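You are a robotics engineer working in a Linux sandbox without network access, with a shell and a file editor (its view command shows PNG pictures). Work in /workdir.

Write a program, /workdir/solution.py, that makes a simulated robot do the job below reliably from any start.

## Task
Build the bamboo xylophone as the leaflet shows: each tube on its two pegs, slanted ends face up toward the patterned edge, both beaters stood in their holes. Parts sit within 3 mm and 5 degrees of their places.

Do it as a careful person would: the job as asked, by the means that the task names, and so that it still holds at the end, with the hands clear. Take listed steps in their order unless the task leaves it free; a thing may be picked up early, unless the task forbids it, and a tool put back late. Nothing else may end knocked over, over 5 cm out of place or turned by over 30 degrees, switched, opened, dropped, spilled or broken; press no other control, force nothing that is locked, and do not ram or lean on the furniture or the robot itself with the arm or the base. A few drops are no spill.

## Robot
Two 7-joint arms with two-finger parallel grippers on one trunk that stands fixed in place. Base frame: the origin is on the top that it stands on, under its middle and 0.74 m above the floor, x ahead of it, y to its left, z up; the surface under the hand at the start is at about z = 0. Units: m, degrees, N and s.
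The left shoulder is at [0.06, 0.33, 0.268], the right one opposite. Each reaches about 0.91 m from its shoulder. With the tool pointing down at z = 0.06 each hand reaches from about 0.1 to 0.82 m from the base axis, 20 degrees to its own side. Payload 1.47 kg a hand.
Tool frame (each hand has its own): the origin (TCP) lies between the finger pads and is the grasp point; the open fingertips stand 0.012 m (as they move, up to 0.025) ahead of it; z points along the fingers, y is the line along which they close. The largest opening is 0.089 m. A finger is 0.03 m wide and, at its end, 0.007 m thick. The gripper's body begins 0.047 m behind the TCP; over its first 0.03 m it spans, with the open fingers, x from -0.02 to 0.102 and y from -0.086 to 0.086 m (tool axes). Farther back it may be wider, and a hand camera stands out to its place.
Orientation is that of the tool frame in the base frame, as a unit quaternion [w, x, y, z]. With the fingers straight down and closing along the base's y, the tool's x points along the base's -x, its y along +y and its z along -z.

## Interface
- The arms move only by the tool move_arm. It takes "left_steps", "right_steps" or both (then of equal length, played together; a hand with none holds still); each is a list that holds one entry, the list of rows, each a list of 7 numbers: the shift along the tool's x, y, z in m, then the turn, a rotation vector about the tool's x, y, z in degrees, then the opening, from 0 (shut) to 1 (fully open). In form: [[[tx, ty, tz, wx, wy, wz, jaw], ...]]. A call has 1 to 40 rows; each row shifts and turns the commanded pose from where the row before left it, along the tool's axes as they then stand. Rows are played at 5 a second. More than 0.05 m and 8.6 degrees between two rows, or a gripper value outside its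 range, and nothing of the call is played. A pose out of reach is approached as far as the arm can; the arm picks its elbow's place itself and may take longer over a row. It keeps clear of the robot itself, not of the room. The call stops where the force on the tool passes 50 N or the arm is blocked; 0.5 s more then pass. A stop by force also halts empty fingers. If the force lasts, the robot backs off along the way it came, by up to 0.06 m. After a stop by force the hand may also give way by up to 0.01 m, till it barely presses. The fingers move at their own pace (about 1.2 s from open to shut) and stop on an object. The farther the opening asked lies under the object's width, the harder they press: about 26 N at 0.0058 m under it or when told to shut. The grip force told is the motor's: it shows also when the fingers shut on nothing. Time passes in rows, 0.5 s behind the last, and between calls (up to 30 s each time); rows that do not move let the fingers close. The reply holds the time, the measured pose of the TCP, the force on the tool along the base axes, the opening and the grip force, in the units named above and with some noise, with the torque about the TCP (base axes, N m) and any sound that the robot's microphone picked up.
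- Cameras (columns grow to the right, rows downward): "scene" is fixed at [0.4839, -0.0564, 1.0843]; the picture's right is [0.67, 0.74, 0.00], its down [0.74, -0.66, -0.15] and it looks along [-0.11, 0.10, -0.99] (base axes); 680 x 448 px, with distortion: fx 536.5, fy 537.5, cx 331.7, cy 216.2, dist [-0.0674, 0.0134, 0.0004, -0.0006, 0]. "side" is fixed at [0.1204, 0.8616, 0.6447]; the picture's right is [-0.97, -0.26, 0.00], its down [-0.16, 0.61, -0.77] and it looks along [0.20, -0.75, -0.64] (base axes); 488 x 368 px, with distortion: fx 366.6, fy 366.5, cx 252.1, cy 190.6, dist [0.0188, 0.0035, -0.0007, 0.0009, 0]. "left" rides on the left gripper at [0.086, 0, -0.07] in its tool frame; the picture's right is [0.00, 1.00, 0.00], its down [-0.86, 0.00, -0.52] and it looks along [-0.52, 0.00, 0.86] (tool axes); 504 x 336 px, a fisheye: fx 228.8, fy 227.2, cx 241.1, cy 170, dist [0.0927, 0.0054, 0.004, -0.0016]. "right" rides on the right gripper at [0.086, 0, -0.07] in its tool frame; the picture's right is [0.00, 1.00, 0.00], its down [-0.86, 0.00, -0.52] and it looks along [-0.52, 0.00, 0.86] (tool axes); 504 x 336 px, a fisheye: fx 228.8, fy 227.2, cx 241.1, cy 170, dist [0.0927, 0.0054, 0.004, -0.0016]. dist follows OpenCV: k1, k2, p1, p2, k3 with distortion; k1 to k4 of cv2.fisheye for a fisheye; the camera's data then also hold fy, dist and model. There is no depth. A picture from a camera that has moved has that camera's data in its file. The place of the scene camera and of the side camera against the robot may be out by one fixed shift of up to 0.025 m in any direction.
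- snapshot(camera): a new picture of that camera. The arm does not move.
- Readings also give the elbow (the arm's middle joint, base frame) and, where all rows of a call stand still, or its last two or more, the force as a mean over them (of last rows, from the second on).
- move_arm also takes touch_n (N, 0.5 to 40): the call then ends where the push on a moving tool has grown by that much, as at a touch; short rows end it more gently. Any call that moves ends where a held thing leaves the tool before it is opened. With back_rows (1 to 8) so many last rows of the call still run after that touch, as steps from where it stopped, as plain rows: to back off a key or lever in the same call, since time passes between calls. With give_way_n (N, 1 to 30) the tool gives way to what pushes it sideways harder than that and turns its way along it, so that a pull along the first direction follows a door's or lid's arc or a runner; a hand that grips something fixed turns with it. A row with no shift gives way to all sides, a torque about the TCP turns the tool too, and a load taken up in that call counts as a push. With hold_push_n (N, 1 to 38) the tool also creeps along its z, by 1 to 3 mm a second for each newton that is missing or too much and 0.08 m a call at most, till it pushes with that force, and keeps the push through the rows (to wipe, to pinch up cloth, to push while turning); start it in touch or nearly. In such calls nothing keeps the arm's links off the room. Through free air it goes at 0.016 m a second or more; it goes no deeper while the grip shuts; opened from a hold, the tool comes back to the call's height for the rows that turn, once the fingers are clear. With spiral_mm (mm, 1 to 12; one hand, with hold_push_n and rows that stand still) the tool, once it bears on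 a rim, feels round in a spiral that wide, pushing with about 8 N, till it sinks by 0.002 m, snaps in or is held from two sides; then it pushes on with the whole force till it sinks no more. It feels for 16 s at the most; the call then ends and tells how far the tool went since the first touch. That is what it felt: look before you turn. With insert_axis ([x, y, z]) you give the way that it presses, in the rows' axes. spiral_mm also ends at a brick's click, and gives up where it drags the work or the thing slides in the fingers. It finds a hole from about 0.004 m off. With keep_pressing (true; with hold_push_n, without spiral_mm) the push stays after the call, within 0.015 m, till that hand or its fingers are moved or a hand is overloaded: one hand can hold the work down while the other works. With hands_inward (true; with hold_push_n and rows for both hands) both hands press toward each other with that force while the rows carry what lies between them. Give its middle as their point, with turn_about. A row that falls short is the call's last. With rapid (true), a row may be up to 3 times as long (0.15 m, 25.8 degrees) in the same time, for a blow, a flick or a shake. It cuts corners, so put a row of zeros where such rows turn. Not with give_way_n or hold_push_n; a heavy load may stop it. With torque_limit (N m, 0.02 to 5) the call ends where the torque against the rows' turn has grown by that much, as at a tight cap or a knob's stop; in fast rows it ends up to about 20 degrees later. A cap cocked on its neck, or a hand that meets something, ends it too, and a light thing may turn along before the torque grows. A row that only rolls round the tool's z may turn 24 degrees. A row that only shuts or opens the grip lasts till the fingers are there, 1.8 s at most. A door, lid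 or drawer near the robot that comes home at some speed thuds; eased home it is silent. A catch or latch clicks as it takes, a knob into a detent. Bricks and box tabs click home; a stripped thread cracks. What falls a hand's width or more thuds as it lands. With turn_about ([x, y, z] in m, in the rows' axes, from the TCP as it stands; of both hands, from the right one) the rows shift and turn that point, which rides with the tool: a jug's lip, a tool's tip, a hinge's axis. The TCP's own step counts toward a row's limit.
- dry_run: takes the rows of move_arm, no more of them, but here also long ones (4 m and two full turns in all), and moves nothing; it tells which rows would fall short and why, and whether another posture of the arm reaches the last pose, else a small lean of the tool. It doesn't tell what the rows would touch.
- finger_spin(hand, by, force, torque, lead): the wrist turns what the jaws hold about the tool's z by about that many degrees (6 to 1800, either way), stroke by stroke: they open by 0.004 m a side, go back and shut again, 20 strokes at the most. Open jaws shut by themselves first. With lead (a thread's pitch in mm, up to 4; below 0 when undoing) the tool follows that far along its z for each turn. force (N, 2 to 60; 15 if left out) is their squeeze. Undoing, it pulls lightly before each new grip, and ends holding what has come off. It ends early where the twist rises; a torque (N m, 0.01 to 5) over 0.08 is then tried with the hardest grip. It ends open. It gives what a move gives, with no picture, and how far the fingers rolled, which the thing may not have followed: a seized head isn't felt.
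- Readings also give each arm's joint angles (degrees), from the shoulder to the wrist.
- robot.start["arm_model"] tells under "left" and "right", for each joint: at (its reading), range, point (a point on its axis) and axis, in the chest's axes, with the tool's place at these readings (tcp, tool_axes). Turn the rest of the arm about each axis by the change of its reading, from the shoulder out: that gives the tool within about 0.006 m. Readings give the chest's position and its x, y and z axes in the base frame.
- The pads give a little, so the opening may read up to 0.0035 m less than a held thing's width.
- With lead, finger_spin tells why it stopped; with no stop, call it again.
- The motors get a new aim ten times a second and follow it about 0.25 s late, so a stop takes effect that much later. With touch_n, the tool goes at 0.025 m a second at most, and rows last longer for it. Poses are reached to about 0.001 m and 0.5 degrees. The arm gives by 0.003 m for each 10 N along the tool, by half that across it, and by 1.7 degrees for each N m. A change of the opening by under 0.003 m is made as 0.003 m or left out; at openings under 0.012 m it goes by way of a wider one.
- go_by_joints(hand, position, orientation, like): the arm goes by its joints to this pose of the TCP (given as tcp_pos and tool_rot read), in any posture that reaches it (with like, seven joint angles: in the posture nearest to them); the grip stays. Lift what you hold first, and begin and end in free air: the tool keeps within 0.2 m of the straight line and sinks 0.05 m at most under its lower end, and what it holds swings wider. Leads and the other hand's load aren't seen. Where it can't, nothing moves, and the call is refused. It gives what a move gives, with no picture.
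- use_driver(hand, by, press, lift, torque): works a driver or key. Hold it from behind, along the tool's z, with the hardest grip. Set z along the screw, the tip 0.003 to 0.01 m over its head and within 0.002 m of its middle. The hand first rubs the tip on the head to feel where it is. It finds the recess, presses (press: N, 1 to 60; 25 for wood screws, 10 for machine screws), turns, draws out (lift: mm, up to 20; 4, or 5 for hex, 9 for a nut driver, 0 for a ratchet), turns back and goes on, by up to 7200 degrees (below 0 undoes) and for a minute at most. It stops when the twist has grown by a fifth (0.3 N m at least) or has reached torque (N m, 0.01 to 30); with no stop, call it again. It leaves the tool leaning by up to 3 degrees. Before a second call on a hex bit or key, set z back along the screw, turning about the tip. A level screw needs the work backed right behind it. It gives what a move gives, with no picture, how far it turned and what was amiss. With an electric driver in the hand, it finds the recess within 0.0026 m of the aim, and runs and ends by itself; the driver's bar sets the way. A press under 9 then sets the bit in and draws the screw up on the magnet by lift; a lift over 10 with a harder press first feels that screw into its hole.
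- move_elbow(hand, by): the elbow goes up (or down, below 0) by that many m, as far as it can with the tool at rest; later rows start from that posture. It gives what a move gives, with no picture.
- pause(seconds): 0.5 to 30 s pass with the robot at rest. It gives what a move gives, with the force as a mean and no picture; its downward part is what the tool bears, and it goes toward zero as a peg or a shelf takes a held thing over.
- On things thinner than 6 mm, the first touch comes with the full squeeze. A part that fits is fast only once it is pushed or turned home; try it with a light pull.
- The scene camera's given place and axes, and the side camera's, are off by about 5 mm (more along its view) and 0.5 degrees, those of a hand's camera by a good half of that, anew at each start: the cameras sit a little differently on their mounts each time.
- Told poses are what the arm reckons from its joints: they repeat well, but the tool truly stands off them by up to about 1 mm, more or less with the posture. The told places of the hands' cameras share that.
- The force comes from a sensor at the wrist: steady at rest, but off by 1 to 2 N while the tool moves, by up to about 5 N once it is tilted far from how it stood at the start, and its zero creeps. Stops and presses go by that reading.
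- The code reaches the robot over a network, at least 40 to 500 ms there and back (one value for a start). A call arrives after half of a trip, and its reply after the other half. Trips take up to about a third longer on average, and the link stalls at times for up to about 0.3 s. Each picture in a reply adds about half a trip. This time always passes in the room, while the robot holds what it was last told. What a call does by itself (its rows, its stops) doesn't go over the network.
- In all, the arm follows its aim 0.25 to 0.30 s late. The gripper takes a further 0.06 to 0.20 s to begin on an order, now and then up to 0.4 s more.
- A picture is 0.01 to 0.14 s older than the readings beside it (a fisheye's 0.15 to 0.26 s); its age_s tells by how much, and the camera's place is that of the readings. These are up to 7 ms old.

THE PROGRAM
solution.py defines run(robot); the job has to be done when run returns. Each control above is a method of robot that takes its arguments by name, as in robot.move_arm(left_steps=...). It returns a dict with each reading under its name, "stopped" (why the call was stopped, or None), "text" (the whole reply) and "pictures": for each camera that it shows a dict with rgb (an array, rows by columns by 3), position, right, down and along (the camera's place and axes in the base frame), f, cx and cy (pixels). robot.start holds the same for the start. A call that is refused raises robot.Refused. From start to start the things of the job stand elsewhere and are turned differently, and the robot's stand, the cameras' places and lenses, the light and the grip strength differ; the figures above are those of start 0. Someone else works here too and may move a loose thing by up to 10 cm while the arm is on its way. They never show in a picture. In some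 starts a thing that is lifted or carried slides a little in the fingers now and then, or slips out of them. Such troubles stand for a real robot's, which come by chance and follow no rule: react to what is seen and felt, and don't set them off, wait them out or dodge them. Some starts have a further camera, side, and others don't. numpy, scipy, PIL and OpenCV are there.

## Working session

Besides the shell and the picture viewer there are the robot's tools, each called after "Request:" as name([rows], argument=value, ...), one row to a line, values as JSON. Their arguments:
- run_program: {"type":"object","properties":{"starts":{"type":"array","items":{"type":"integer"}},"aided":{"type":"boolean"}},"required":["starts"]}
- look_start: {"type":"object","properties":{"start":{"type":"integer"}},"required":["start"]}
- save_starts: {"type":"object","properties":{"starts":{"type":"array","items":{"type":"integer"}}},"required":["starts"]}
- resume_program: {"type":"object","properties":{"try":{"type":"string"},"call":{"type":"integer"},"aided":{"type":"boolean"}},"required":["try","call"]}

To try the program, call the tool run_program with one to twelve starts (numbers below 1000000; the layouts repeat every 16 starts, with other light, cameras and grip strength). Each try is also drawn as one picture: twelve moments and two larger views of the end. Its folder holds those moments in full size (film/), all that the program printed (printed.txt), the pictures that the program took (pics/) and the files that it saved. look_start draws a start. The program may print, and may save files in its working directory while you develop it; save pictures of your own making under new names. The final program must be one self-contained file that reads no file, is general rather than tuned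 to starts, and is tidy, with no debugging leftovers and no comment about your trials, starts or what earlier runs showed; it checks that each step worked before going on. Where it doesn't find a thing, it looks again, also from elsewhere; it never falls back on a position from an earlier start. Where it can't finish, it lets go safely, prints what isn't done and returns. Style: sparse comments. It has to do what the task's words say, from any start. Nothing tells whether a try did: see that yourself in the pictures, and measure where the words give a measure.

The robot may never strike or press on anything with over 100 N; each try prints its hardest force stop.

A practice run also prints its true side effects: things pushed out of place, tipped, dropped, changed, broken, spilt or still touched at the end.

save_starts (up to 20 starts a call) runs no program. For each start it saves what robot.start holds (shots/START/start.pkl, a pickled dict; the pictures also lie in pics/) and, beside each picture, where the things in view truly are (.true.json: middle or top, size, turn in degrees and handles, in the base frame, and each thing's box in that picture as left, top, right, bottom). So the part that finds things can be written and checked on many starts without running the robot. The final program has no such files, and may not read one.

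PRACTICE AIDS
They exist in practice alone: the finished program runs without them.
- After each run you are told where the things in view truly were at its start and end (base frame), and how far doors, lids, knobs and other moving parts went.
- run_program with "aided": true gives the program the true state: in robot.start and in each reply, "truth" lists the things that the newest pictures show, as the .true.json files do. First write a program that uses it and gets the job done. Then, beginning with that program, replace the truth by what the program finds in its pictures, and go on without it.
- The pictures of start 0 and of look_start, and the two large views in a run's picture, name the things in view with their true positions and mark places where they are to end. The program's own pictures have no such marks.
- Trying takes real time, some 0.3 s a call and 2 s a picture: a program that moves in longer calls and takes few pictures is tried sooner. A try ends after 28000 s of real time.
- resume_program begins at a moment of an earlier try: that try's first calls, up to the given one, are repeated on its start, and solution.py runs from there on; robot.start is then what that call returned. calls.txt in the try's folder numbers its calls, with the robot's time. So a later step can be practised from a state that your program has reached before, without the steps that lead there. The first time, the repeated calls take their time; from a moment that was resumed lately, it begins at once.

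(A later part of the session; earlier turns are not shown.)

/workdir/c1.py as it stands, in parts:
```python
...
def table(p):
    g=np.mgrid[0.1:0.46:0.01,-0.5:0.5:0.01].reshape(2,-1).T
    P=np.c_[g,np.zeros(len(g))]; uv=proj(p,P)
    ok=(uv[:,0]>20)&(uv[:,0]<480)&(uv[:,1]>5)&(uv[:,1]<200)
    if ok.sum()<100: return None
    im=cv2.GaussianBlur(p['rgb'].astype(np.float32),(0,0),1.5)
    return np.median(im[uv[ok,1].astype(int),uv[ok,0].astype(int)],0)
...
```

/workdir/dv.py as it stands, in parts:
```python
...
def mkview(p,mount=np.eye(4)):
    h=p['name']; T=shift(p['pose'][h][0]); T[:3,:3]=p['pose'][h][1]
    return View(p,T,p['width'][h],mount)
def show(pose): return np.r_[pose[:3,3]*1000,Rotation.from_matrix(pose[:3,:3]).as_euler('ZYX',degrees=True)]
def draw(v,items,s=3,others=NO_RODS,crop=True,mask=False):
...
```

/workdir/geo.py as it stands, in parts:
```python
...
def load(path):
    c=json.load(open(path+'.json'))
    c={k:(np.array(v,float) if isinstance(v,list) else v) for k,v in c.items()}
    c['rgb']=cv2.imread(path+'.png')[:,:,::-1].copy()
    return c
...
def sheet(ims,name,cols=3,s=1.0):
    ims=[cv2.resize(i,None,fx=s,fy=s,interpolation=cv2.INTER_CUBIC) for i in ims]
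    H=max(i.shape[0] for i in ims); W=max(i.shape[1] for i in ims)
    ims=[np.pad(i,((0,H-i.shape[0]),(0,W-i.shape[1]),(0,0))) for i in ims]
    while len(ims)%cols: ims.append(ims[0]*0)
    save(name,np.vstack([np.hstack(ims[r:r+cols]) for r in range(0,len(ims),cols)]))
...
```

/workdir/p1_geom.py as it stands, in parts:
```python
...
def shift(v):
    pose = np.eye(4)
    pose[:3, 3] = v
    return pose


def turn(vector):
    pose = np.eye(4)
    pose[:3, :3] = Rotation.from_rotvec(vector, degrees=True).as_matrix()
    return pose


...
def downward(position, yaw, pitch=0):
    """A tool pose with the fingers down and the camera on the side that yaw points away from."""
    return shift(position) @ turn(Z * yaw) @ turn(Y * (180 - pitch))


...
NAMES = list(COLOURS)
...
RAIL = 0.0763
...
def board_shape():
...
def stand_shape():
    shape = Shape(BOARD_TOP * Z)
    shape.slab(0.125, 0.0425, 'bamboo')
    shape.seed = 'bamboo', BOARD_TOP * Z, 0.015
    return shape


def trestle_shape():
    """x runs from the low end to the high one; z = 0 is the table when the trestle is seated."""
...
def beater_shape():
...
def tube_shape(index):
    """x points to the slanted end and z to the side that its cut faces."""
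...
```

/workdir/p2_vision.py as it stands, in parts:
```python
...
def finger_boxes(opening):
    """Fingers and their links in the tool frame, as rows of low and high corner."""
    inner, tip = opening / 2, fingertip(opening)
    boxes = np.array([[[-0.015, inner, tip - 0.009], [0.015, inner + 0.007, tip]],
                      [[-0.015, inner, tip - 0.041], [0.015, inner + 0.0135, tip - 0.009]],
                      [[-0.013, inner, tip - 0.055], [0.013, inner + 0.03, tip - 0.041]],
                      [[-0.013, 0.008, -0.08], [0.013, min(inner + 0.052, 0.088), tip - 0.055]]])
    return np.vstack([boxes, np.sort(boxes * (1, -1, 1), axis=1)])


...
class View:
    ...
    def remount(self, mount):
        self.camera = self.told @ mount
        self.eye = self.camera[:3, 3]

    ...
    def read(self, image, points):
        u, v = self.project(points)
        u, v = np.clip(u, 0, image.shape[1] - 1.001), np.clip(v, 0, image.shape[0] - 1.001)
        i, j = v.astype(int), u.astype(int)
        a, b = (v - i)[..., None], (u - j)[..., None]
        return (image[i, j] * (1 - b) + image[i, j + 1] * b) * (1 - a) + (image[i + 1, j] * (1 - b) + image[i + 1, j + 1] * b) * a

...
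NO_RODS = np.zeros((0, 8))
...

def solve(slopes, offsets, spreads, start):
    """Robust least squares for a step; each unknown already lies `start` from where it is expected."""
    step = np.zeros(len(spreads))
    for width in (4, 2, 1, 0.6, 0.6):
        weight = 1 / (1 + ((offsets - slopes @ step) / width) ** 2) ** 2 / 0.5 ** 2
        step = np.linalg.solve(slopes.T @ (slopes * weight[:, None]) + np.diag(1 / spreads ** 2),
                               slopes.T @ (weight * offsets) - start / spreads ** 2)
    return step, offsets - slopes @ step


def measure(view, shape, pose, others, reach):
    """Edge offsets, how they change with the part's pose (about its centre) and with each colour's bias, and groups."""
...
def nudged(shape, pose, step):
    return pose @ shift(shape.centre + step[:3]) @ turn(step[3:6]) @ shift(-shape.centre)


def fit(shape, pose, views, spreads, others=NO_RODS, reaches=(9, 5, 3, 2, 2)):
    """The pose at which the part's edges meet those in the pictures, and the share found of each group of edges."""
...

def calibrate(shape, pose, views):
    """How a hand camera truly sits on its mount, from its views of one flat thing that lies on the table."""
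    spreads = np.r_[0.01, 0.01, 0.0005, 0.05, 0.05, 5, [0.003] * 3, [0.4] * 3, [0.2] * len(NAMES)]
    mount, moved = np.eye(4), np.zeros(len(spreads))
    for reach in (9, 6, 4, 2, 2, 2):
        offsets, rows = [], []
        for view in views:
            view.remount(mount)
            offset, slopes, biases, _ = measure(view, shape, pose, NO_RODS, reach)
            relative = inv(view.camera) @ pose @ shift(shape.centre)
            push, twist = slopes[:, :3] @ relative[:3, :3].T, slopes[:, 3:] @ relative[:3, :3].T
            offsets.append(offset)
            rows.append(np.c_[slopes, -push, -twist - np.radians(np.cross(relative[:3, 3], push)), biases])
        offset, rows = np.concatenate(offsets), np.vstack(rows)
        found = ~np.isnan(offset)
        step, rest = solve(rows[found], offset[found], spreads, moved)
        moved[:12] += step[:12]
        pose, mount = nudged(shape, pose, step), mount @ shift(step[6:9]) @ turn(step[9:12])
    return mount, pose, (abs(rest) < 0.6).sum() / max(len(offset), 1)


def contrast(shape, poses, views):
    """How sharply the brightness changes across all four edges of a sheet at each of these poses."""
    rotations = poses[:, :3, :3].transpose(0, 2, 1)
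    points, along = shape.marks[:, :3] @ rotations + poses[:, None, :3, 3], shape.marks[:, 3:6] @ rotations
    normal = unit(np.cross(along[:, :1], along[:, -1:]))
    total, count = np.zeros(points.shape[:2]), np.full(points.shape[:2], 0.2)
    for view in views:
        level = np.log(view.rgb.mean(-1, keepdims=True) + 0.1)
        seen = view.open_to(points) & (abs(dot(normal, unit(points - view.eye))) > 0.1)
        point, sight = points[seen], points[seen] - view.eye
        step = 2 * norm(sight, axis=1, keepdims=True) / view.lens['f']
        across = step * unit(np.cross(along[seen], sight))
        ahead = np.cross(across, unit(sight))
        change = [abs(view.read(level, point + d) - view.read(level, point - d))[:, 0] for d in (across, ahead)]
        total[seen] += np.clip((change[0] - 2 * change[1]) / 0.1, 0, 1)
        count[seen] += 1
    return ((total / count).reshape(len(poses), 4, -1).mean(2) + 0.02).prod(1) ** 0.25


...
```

```bash
cd /workdir; cat runs/006_start5/dev.txt | cut -c1-330
```

```text
   [pic 0 t=13]   [pic 1 t=18]   [pic 2 t=22]   [pic 3 t=26]   [pic 4 t=36]   [pic 5 t=40]   [pic 6 t=45]   [pic 7 t=50]   leaflet 0.77 [ 550.58 -377.96    0.     90.38    0.      0.  ]
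   leaflet 0.67 [555.39 374.28   0.   -93.19   0.     0.  ]
   leaflet 0.56 [556.54 361.5    0.   -91.44   0.     0.  ]
   leaflet 0.55 [ 557.04 -299.31    0.     90.15    0.      0.  ]
   leaflet 0.54 [ 550.33 -441.92    0.     91.28    0.      0.  ]
   leaflet 0.51 [561.28 482.85   0.   -92.58   0.     0.  ]
   leaflet 0.46 [553.61 267.58   0.   -91.44   0.     0.  ]
   leaflet 0.45 [611.01 372.96   0.    90.21   0.     0.  ]
   leaflet 0.45 [549.7  267.12   0.   -93.48   0.     0.  ]
   leaflet 0.38 [ 546.12 -120.36    0.     91.49    0.      0.  ]
   leaflet 0.38 [ 498.13 -513.19    0.     88.84    0.      0.  ]
   leaflet 0.38 [ 501.03 -309.71    0.     89.74    0.      0.  ]
   board [433.05  -9.81   6.2  173.26   0.42  -0.08] [0.55 0.51 0.  ]
   trestle 1 [ 354.24 -298.19    5.59 -111.04   -0.06   -0.81] [0.59 0.47 0.  ]
   trestle 2 [ 310.24 -281.68    5.6  -110.63   -0.41   -0.49] [0.54 0.59 0.  ]
   beater 1 [ 402.8  -180.82    0.31 -112.81    2.29    0.2 ] [0.34 0.67 0.1 ]
   beater 2 [ 357.97 -163.58    0.55 -112.84    2.13    0.05] [0.37 0.66 0.12]
   [pic 8 t=64]   [pic 9 t=69]   [pic 10 t=80]   [pic 11 t=84]   mount left [-1.58  0.48  1.56 -0.    0.45 -0.12] [433.64 -11.2    0.08 173.53  -0.    -0.  ] 0.9969104016477858 4
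   [pic 12 t=98]   [pic 13 t=103]   [pic 14 t=113]   [pic 15 t=118]   mount right [ 0.47  1.27  1.29  0.1   0.12 -0.23] [433.2  -10.73  -0.36 173.57  -0.02  -0.01] 0.9727547931382442 4
   trestle 1 [ 356.39 -301.51    0.73 -111.03   -0.22    0.26] [0.75 0.5  0.  ]
   trestle 2 [ 311.59 -284.03    1.13 -110.96   -0.09    0.13] [0.72 0.54 0.  ]
   beater 1 [ 400.78 -186.     -0.98 -111.07    0.61   -1.1 ] [0.39 0.98 0.15]
   beater 2 [ 349.65 -164.5    -0.4  -111.11    1.33   -4.79] [0.32 0.97 0.15]
   pink tube 0.77 [290.29 327.17   9.9  171.75  -0.08  -0.56] [0.9  0.67 0.8 ]
   purple tube 0.92 [ 105.5  -233.76   10.76 -161.4     0.25   -1.04] [0.91 0.51 0.8 ]
   blue tube 0.86 [327.95 221.32   9.6  178.46   0.21  -2.45] [0.94 0.92 0.81]
   teal tube 0.85 [274.55 450.26  10.47 168.35   0.32  -0.62] [0.93 0.56 0.78]
   green tube 0.79 [128.17 -28.4   10.35  47.95   0.13   2.02] [0.94 0.52 0.93]
   yellow tube 0.95 [237.54 159.9   10.17 162.39   0.15   0.02] [0.96 0.68 0.81]
   orange tube 0.87 [311.26 391.14  10.5  179.89   0.14   0.26] [0.93 0.67 0.81]
   red tube 0.8 [ 334.97  277.34    9.8  -179.98   -0.07   -3.18] [0.92 0.76 0.83]
== trestle 1 117.9 92.2
   options 28
   plan right 0 0.51 [  6.12 -34.29  -0.19 124.38  -0.42  89.79 -63.  ] [ 14.19   7.91  23.38 127.6   -4.4   45.21  40.17] height 0.39327999999999996
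   [pic 16 t=153]   recheck trestle 1 [-0.17 -0.88 -0.51 -0.06  0.04 -0.43] [0.82 0.66 0.  ]
   [pic 17 t=156]   recheck trestle 1 [ 0.01 -0.    0.1  -0.03  0.01 -0.08] [0.77 0.63 0.  ]
   at pick [ 0.33  0.19 -0.01 -0.09 -0.15 -0.31] [0.1 0.  0.8]
   gripped 0.0111 [0.1 0.  0.8] [ 0.29  0.09 -0.01 -0.09 -0.39  0.14]
   [pic 18 t=166]   held [-0.65  1.21  0.41  0.42  0.33  1.41] [0.77 0.61 0.  ] 0.0111
   [pic 19 t=177]   held [-0.26 -0.27  0.76 -0.28  0.45 -0.05] [0.66 0.53 0.  ] 0.0111
   recheck board [ 0.16 -0.33 -0.48 -0.01 -0.    0.02] [0.95 0.91 0.  ]
   align [-0.24  0.02 11.24 -0.25  0.49 -0.12]
   [pic 20 t=180]   held [-0.05  0.11  0.1  -0.03 -0.08 -0.01] [0.71 0.5  0.  ] 0.0111
   recheck board [-0.02  0.15  0.06 -0.01 -0.03  0.07] [0.93 0.91 0.  ]
   align [ 0.44 -0.23  0.04 -0.27 -0.02 -0.2 ]
   [pic 21 t=184]   held [-0.41 -0.64  0.1   0.06  0.18 -0.25] [0.65 0.5  0.  ] 0.0111
   recheck board [-0.16 -0.34  0.06  0.03 -0.    0.02] [0.95 0.91 0.  ]
   align [ 0.25 -0.37 -0.03  0.22  0.17 -0.35]
   [pic 22 t=187]   held [ 1.07  0.25 -0.15 -0.07 -0.43 -0.09] [0.66 0.61 0.  ] 0.0111
   recheck board [ 0.15  0.33  0.09 -0.   -0.02  0.01] [0.95 0.91 0.  ]
   align [ 0.02  0.1  -0.49  0.16 -0.24  0.01]
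   down 1.6 [ 0.04 -0.05 14.9   0.11  0.11 -0.11] [0.5 0.1 0.4] stopped in row 13 (right hand): the force on the tool changed by as much as was asked; the commanded pose now lies on the row's line, as far along as the tool got
   [pic 23 t=193]   [pic 24 t=199]   recheck board [ 0.02 -0.04 -0.22 -0.04  0.04  0.01] [0.95 0.91 0.  ]
   recheck trestle 1 [ 0.05  1.01  1.19  0.37 -0.2   0.66] [0.84 0.75 0.  ]
== trestle 2 198.8 92.2
   options 14
   plan right 0 1.31 [  9.61 -42.29   0.57 129.07   0.23  93.16 -59.  ] [ 29.06  17.73  15.51 114.11  -6.28  49.04  61.2 ] height 0.3927133517104332
   [pic 25 t=213]   recheck trestle 2 [-0.06 -0.9  -0.52 -0.14  0.03 -0.37] [0.83 0.73 0.  ]
   [pic 26 t=216]   recheck trestle 2 [-0.12  0.01  0.09 -0.01 -0.04 -0.04] [0.78 0.7  0.  ]
   at pick [ 0.72  0.05 -0.32  0.08 -0.09 -0.15] [0.1 0.3 0.5]
   gripped 0.0111 [0.1 0.3 0.4] [ 0.68 -0.05 -0.32  0.08 -0.09 -0.15]
   [pic 27 t=226]   held [-0.13  0.54  0.59  0.18  0.04  1.08] [0.66 0.55 0.  ] 0.0111
   [pic 28 t=240]   held [-0.19 -0.07  0.17 -0.02  0.44 -0.09] [0.72 0.55 0.  ] 0.0111
   recheck board [-0.18 -0.07 -0.    0.02 -0.01 -0.  ] [0.93 0.   0.  ]
   align [ 0.17  0.28  9.72 -0.16  0.36 -0.18]
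   [pic 29 t=244]   held [ 0.01 -0.   -0.11 -0.04  0.04 -0.04] [0.71 0.54 0.  ] 0.0111
   recheck board [-2.49 -0.03 -0.   -0.04  0.01  0.01] [0.84 0.17 0.  ]
   align [ 2.57 -0.12 -0.18 -0.15  0.04 -0.19]
   [pic 30 t=247]   held [-0.25 -0.1  -0.1  -0.08  0.02 -0.16] [0.68 0.53 0.  ] 0.0111
   recheck board [-0.78  0.11  0.04  0.04  0.01  0.  ] [0.84 0.19 0.  ]
   align [-0.17  0.55 -0.32  0.31  0.11  0.21]
   [pic 31 t=250]   held [-0.03 -0.03 -0.02  0.08  0.22  0.05] [0.67 0.5  0.  ] 0.0111
   recheck board [-0.24  0.03 -0.    0.01  0.01  0.  ] [0.84 0.3  0.  ]
   align [ 0.2  -1.09  0.58 -0.21  0.26 -0.3 ]
   down 15.0 [-0.07 -0.48  2.6  -0.    0.47 -0.06] [ 0.   0.5 -0.1] stopped in row 5 (right hand): the force on the tool changed by as much as was asked; the commanded pose now lies on the row's line, as far along as the tool got
   [pic 32 t=256]   spiral 0.3 [-0.    0.14 17.3   0.92  0.37  0.75] [4.3 0.3 7. ] t: 275.2
left_tcp_pos: [0.1906, 0.8101, 0.4505]
left_tool_rot: [0.002, 0.795, 0.607, 0.0]
left_wrist_force: [0.2, 0.0, 0.1]
left_mean force: [0.19, -0.03, 0.13]
left_moment: [-0.01, 0.04, 0.01]
left_gripper_width: 0.0888
left_finger_force: 0.1
left_joint angles: [-70.6, 10.4, -5.2, 67.0, 1.2, 102.7,
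   [pic 33 t=277]Traceback (most recent call last):
  File "solution.py", line 1214, in run
    _run(robot)
    ~~~~^^^^^^^
  File "solution.py", line 1189, in run
    job.install(part)
    ~~~~~~~~~~~^^^^^^
  File "solution.py", line 1181, in install
    return self.insert(part, arm, place)
           ~~~~~~~~~~~^^^^^^^^^^^^^^^^^^
  File "solution.py", line 1164, in insert
    arm.go([shift(0.05 * Z) @ arm.aim], step=0.01)
    ~~~~~~^^^^^^^^^^^^^^^^^^^^^^^^^^^^^^^^^^^^^^^^
  File "solution.py", line 768, in go
    raise Setback(f'the {self.name} arm stopped: {stopped}')
<run_path>.Setback: the right arm stopped: fell short
```

View /workdir/runs/006_start5/film.png

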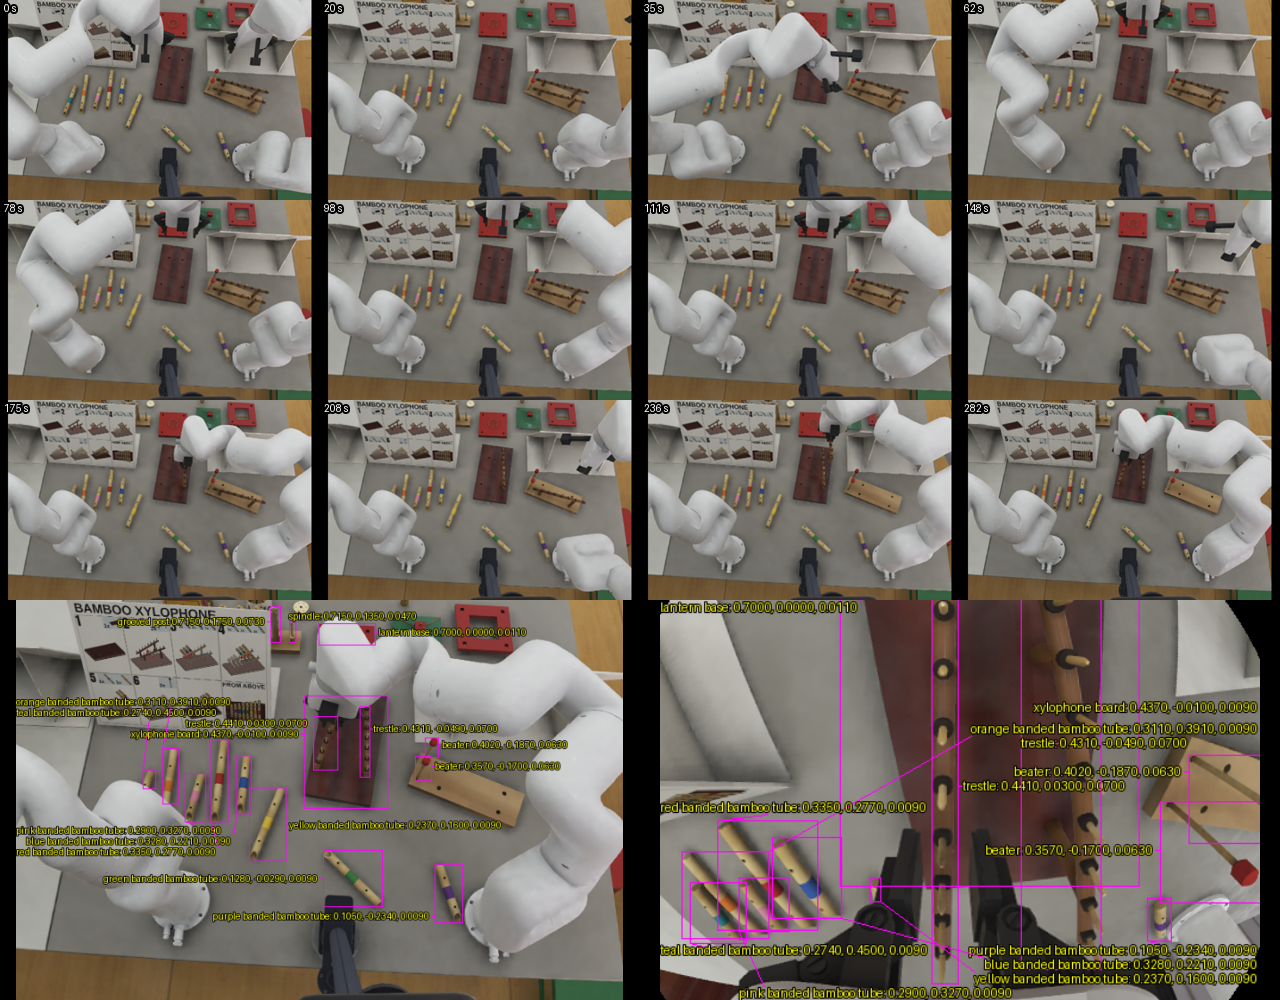

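```bash
cd /workdir; wc -l p?_*.py; tail -8 runs/006_start5/calls.txt | cut -c1-400; cat >> dv.py <<'E'
SH={'board':board_shape(),'stand':stand_shape()}
for k in range(2): SH[f'trestle {k+1}']=trestle_shape(); SH[f'beater {k+1}']=beater_shape()
for k in range(8): SH[f'{NAMES[k]} tube']=tube_shape(k)
def runlog(r):
    import glob
    return pickle.load(open(sorted(glob.glob(f'runs/{r}*/log.pkl'))[0],'rb'))
def lv(L,k): return mkview(L[k],L[k]['mount'])
E
cat > pv.py <<'E'
# pv.py run scale cols pic[:names[:from]] ...
from dv import *
import sys
L=runlog(sys.argv[1]); s=float(sys.argv[2]); ims=[]
for a in sys.argv[4:]:
    a=a.split(':'); k=int(a[0]); v=lv(L,k); P=L[min(int(a[2]) if len(a)>2 else k+1,len(L)-1)]['parts']
    names=[n for n in P if len(a)>1 and any(x and x in n for x in a[1].split(','))]
    im=draw(v,[(SH[n],P[n]) for n in names if P[n] is not None],s=s,crop=False); cv2.putText(im,str(k),(5,20),0,0.7,(0,255,255),2); ims.append(im)
sheet(ims,'o',cols=int(sys.argv[3]))
E
python3 pv.py 006 1.75 2 22:board 23 30:board 18
```

```text
  275 p1_geom.py
  318 p2_vision.py
  245 p3_motion.py
  352 p4_job.py
   30 p5_dev.py
 1220 total
135 254.5 s move_arm
136 255.9 s pause
137 256.4 s snapshot
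138 275.2 s move_arm
139 276.6 s pause
140 277.1 s snapshot
141 279.1 s move_arm
142 281.3 s move_arm
```

View /workdir/v/o.png

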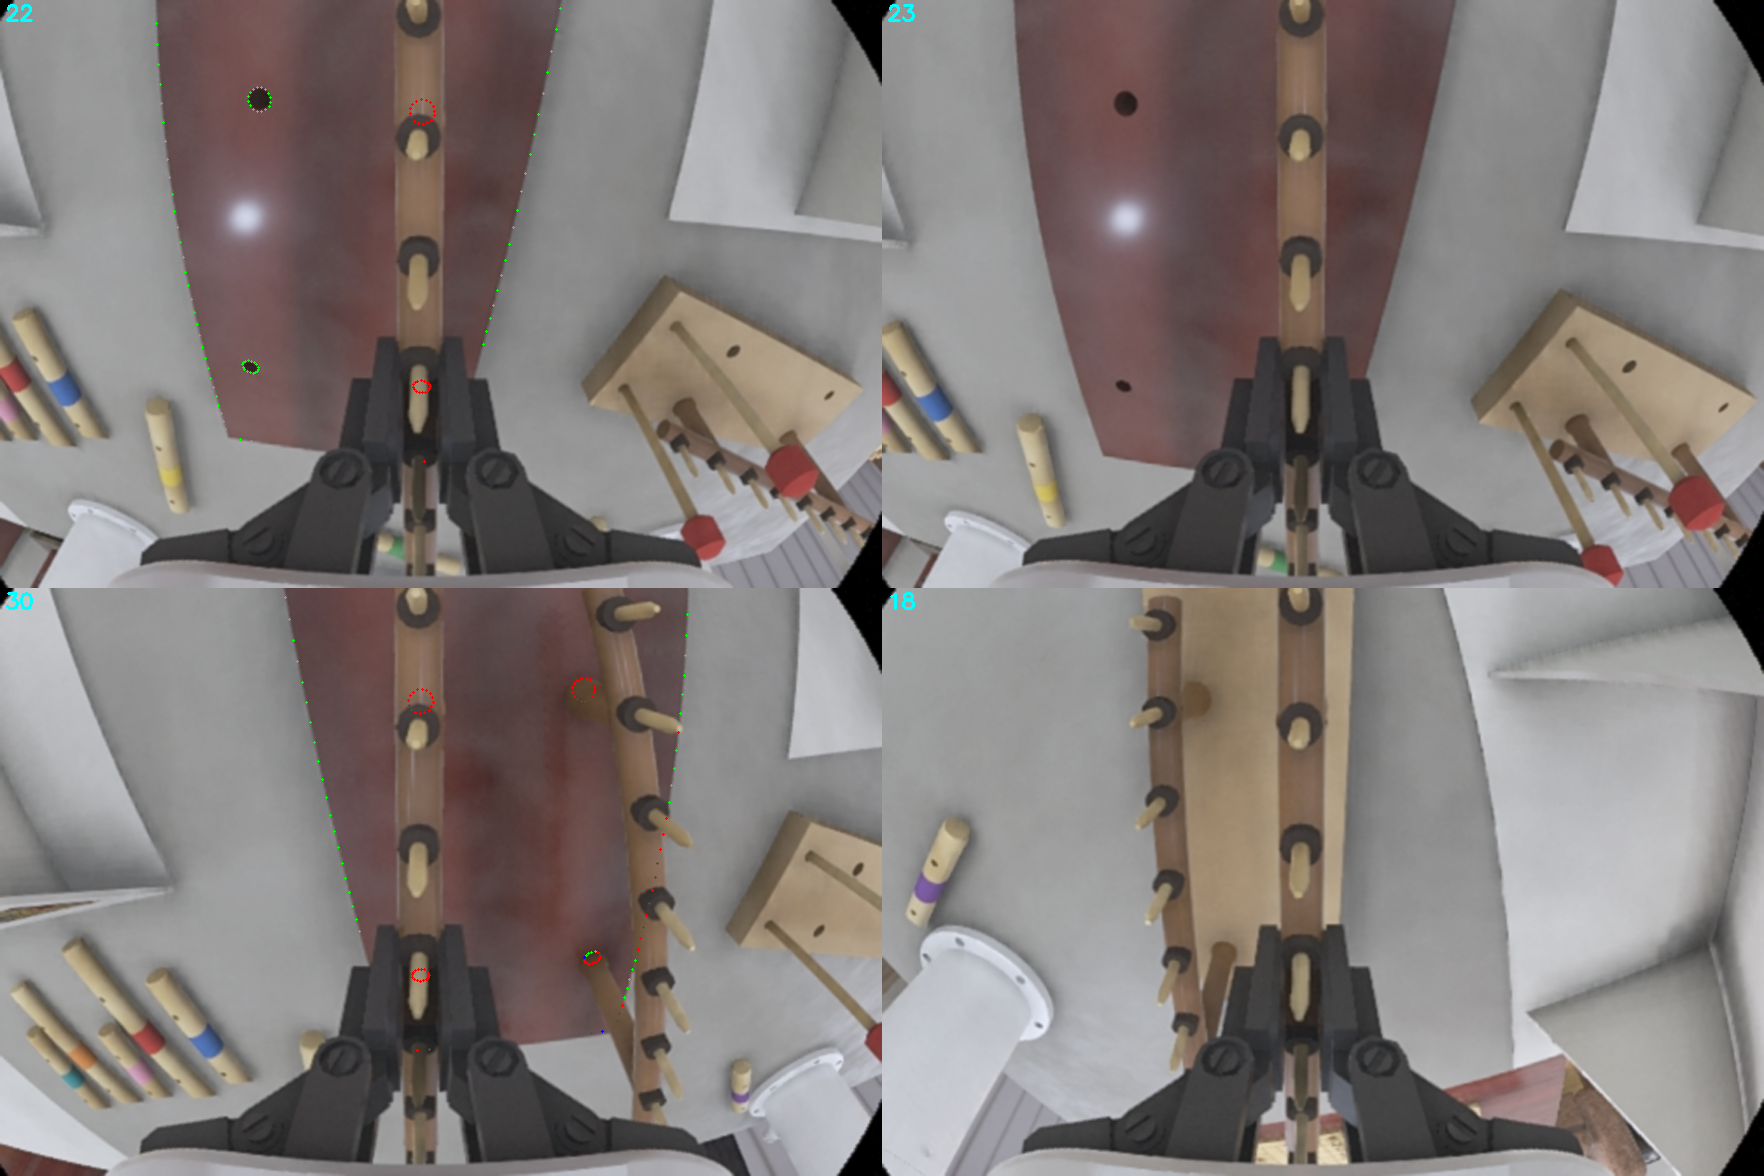

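```bash
cd /workdir; cat > e9.py <<'E'
from dv import *
L=runlog('006')
print(L[20]['right'],L[20]['position'])
D=np.array([show(inv(lv(L,k).tool)@lv(L,k).told) for k in range(12,33)]); print(D.mean(0),D.std(0))
E
python3 e9.py; python3 - <<'E'
s=open('/workdir/p2_vision.py').read()
a=s.index("def calibrate("); b=s.index("def contrast(")
s=s[:a]+'''def calibrate(shape, pose, groups):
    """How a hand camera truly sits on its mount, from views of one flat thing that lies on the table.

    The views of a group differ only in the wrist's roll, so they share the arm's own small error.
    """
    spreads = np.r_[0.01, 0.01, 0.0002, 0.03, 0.03, 5, [0.003] * 3, [0.4] * 3, [0.2] * len(NAMES),
                    np.tile([0.0006] * 3 + [0.1] * 3, len(groups))]
    mount, moved = np.eye(4), np.zeros(len(spreads))
    for reach in (9, 6, 4, 2, 2, 2):
        offsets, rows = [], []
        for k, group in enumerate(groups):
            seen = nudged(shape, pose, moved[-6 * len(groups):][6 * k:])
            for view in group:
                view.remount(mount)
                offset, slopes, biases, _ = measure(view, shape, seen, NO_RODS, reach)
                relative = inv(view.camera) @ seen @ shift(shape.centre)
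                push, twist = slopes[:, :3] @ relative[:3, :3].T, slopes[:, 3:] @ relative[:3, :3].T
                offsets.append(offset)
                rows.append(np.c_[slopes, -push, -twist - np.radians(np.cross(relative[:3, 3], push)), biases,
                                  np.kron(np.eye(len(groups))[k], slopes)])
        offset, rows = np.concatenate(offsets), np.vstack(rows)
        found = ~np.isnan(offset)
        step, rest = solve(rows[found], offset[found], spreads, moved, 0.2)
        step[12:12 + len(NAMES)] = 0
        moved += step
        pose, mount = nudged(shape, pose, step), mount @ shift(step[6:9]) @ turn(step[9:12])
    print('   groups', (moved[-6 * len(groups):].reshape(-1, 6) * ([1000] * 3 + [1] * 3))[-2:].ravel(), np.median(abs(rest)))  #D
    return mount, pose, (abs(rest) < 0.6).sum() / max(len(offset), 1)


'''+s[b:]
s=s.replace("def solve(slopes, offsets, spreads, start):","def solve(slopes, offsets, spreads, start, noise=0.5):").replace("** 2) ** 2 / 0.5 ** 2","** 2) ** 2 / noise ** 2")
s=s.replace("""[0.013, inner + 0.03, tip - 0.041]],
                      [[-0.013, 0.008, -0.08], [0.013, min(inner + 0.052, 0.088), tip - 0.055]]])""","""[0.013, inner + 0.022, tip - 0.041]],
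                      [[-0.013, 0.006, tip - 0.063], [0.013, inner + 0.036, tip - 0.055]],
                      [[-0.013, 0.006, -0.08], [0.013, min(inner + 0.052, 0.088), tip - 0.063]]])""")
open('/workdir/p2_vision.py','w').write(s)
E
cat > e10.py <<'E'
from dv import *
L=runlog('006'); B=SH['board']; p=shift([.4335,-.011,0])@turn(Z*173.5)
for G in ([[4],[5],[6],[7],[8,10],[9,11]],[[8,10],[9,11]],[[0],[1],[2],[3],[12,14],[13,15]],[[12,14],[13,15]]):
    m,pp,q=calibrate(B,p,[[mkview(L[k]) for k in g] for g in G]); print(show(m),show(pp),q)
    T=SH['trestle 1']
    if G[-1][0]==13:
      for k in (18,19,20,21,22,23,27,28,29,30,31):
        v=mkview(L[k],m); pose,q=fit(T,v.tool@L[19]['holding'],[v],(2,2,2,3,3,2),reaches=(9,5,3,2,2,2,2)); print('   ',k,show(inv(downward((RAIL-.01+.025)*Z,0))@shift(-T.centre*0)@np.eye(4))[:0],show(turn(Y*180)@inv(v.tool)@pose@shift(T.centre)),q)
E
python3 e10.py
```

```text
[-0.   -1.   -0.02] [ 0.52 -0.05  0.17]
[ 86.13  -0.45 -69.59  89.97  -0.   -31.15] [0.41 0.3  0.19 0.03 0.04 0.04]
   groups [ 0.34  0.16  0.04 -0.07  0.05 -0.04  0.05 -0.01  0.39  0.03  0.02 -0.01] 0.11058518369531822
[-1.48  0.75  1.42  0.07  0.41 -0.09] [433.75 -11.17  -0.01 173.46  -0.01  -0.  ] 0.9958847736625515
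   groups [ 0.15  0.08 -0.13 -0.06  0.05 -0.01 -0.15 -0.08  0.18  0.03  0.    0.01] 0.10802026713847844
[-1.29  0.64  1.61  0.22  0.32 -0.09] [433.54 -11.22   0.   173.26   0.    -0.  ] 0.9970149253731343
   groups [-0.12 -0.02 -0.41  0.02 -0.03  0.   -0.12 -0.16 -0.02 -0.   -0.07 -0.01] 0.08549393141045157
[ 0.5   1.4   0.89  0.15  0.1  -0.24] [433.11 -10.85  -0.   173.52   0.     0.  ] 0.970736629667003
    18 [] [  0.04  -0.78 -14.23   0.19   0.37   0.97] [0.76 0.63 0.  ]
    19 [] [  0.45  -0.89 -13.55   0.05   0.82   1.09] [0.65 0.53 0.  ]
    20 [] [  0.45  -0.81 -13.55  -0.04   0.57   1.04] [0.69 0.61 0.  ]
    21 [] [  0.35  -1.13 -13.55  -0.01   0.63   0.68] [0.65 0.58 0.  ]
    22 [] [  0.56  -0.72 -13.39  -0.02   0.58   0.71] [0.65 0.61 0.  ]
    23 [] [  0.74  -0.72 -13.61  -0.05   0.68   0.77] [0.73 0.61 0.  ]
    27 [] [  0.58  -0.95 -14.34   0.21   0.14   0.98] [0.66 0.55 0.  ]
    28 [] [  1.01  -0.91 -14.22   0.17   0.44   0.81] [0.7  0.56 0.  ]
    29 [] [  0.89  -0.81 -14.17   0.18   0.67   0.86] [0.71 0.51 0.  ]
    30 [] [  0.75  -0.73 -14.34   0.05   0.6    0.63] [0.7  0.55 0.  ]
    31 [] [  1.06  -0.83 -14.42   0.13   0.66   0.76] [0.64 0.49 0.  ]
   groups [-0.01  0.07 -0.24  0.02 -0.03  0.01  0.01 -0.07  0.23  0.   -0.06 -0.01] 0.07716782892409141
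[ 0.42  1.54  0.63  0.09  0.13 -0.24] [433.24 -10.77  -0.   173.59  -0.01   0.  ] 0.9985096870342772
    18 [] [  0.04  -0.76 -13.95   0.25   0.37   0.97] [0.76 0.63 0.  ]
    19 [] [  0.53  -0.86 -13.34   0.13   0.71   1.11] [0.66 0.54 0.  ]
    20 [] [  0.44  -0.79 -13.27   0.03   0.56   1.04] [0.69 0.61 0.  ]
    21 [] [  0.36  -1.11 -13.27   0.08   0.59   0.76] [0.64 0.61 0.  ]
    22 [] [  0.54  -0.71 -13.08   0.03   0.6    0.67] [0.67 0.61 0.  ]
    23 [] [  0.73  -0.7  -13.34   0.02   0.67   0.77] [0.73 0.61 0.  ]
    27 [] [  0.57  -0.93 -14.07   0.28   0.14   0.98] [0.66 0.55 0.  ]
    28 [] [  0.92  -0.9  -13.82   0.23   0.57   0.82] [0.73 0.55 0.  ]
    29 [] [  0.78  -0.81 -13.81   0.23   0.83   0.84] [0.7  0.56 0.  ]
    30 [] [  0.73  -0.71 -14.05   0.13   0.61   0.64] [0.68 0.55 0.  ]
    31 [] [  0.83  -0.79 -13.9    0.23   1.01   0.77] [0.64 0.53 0.  ]
```

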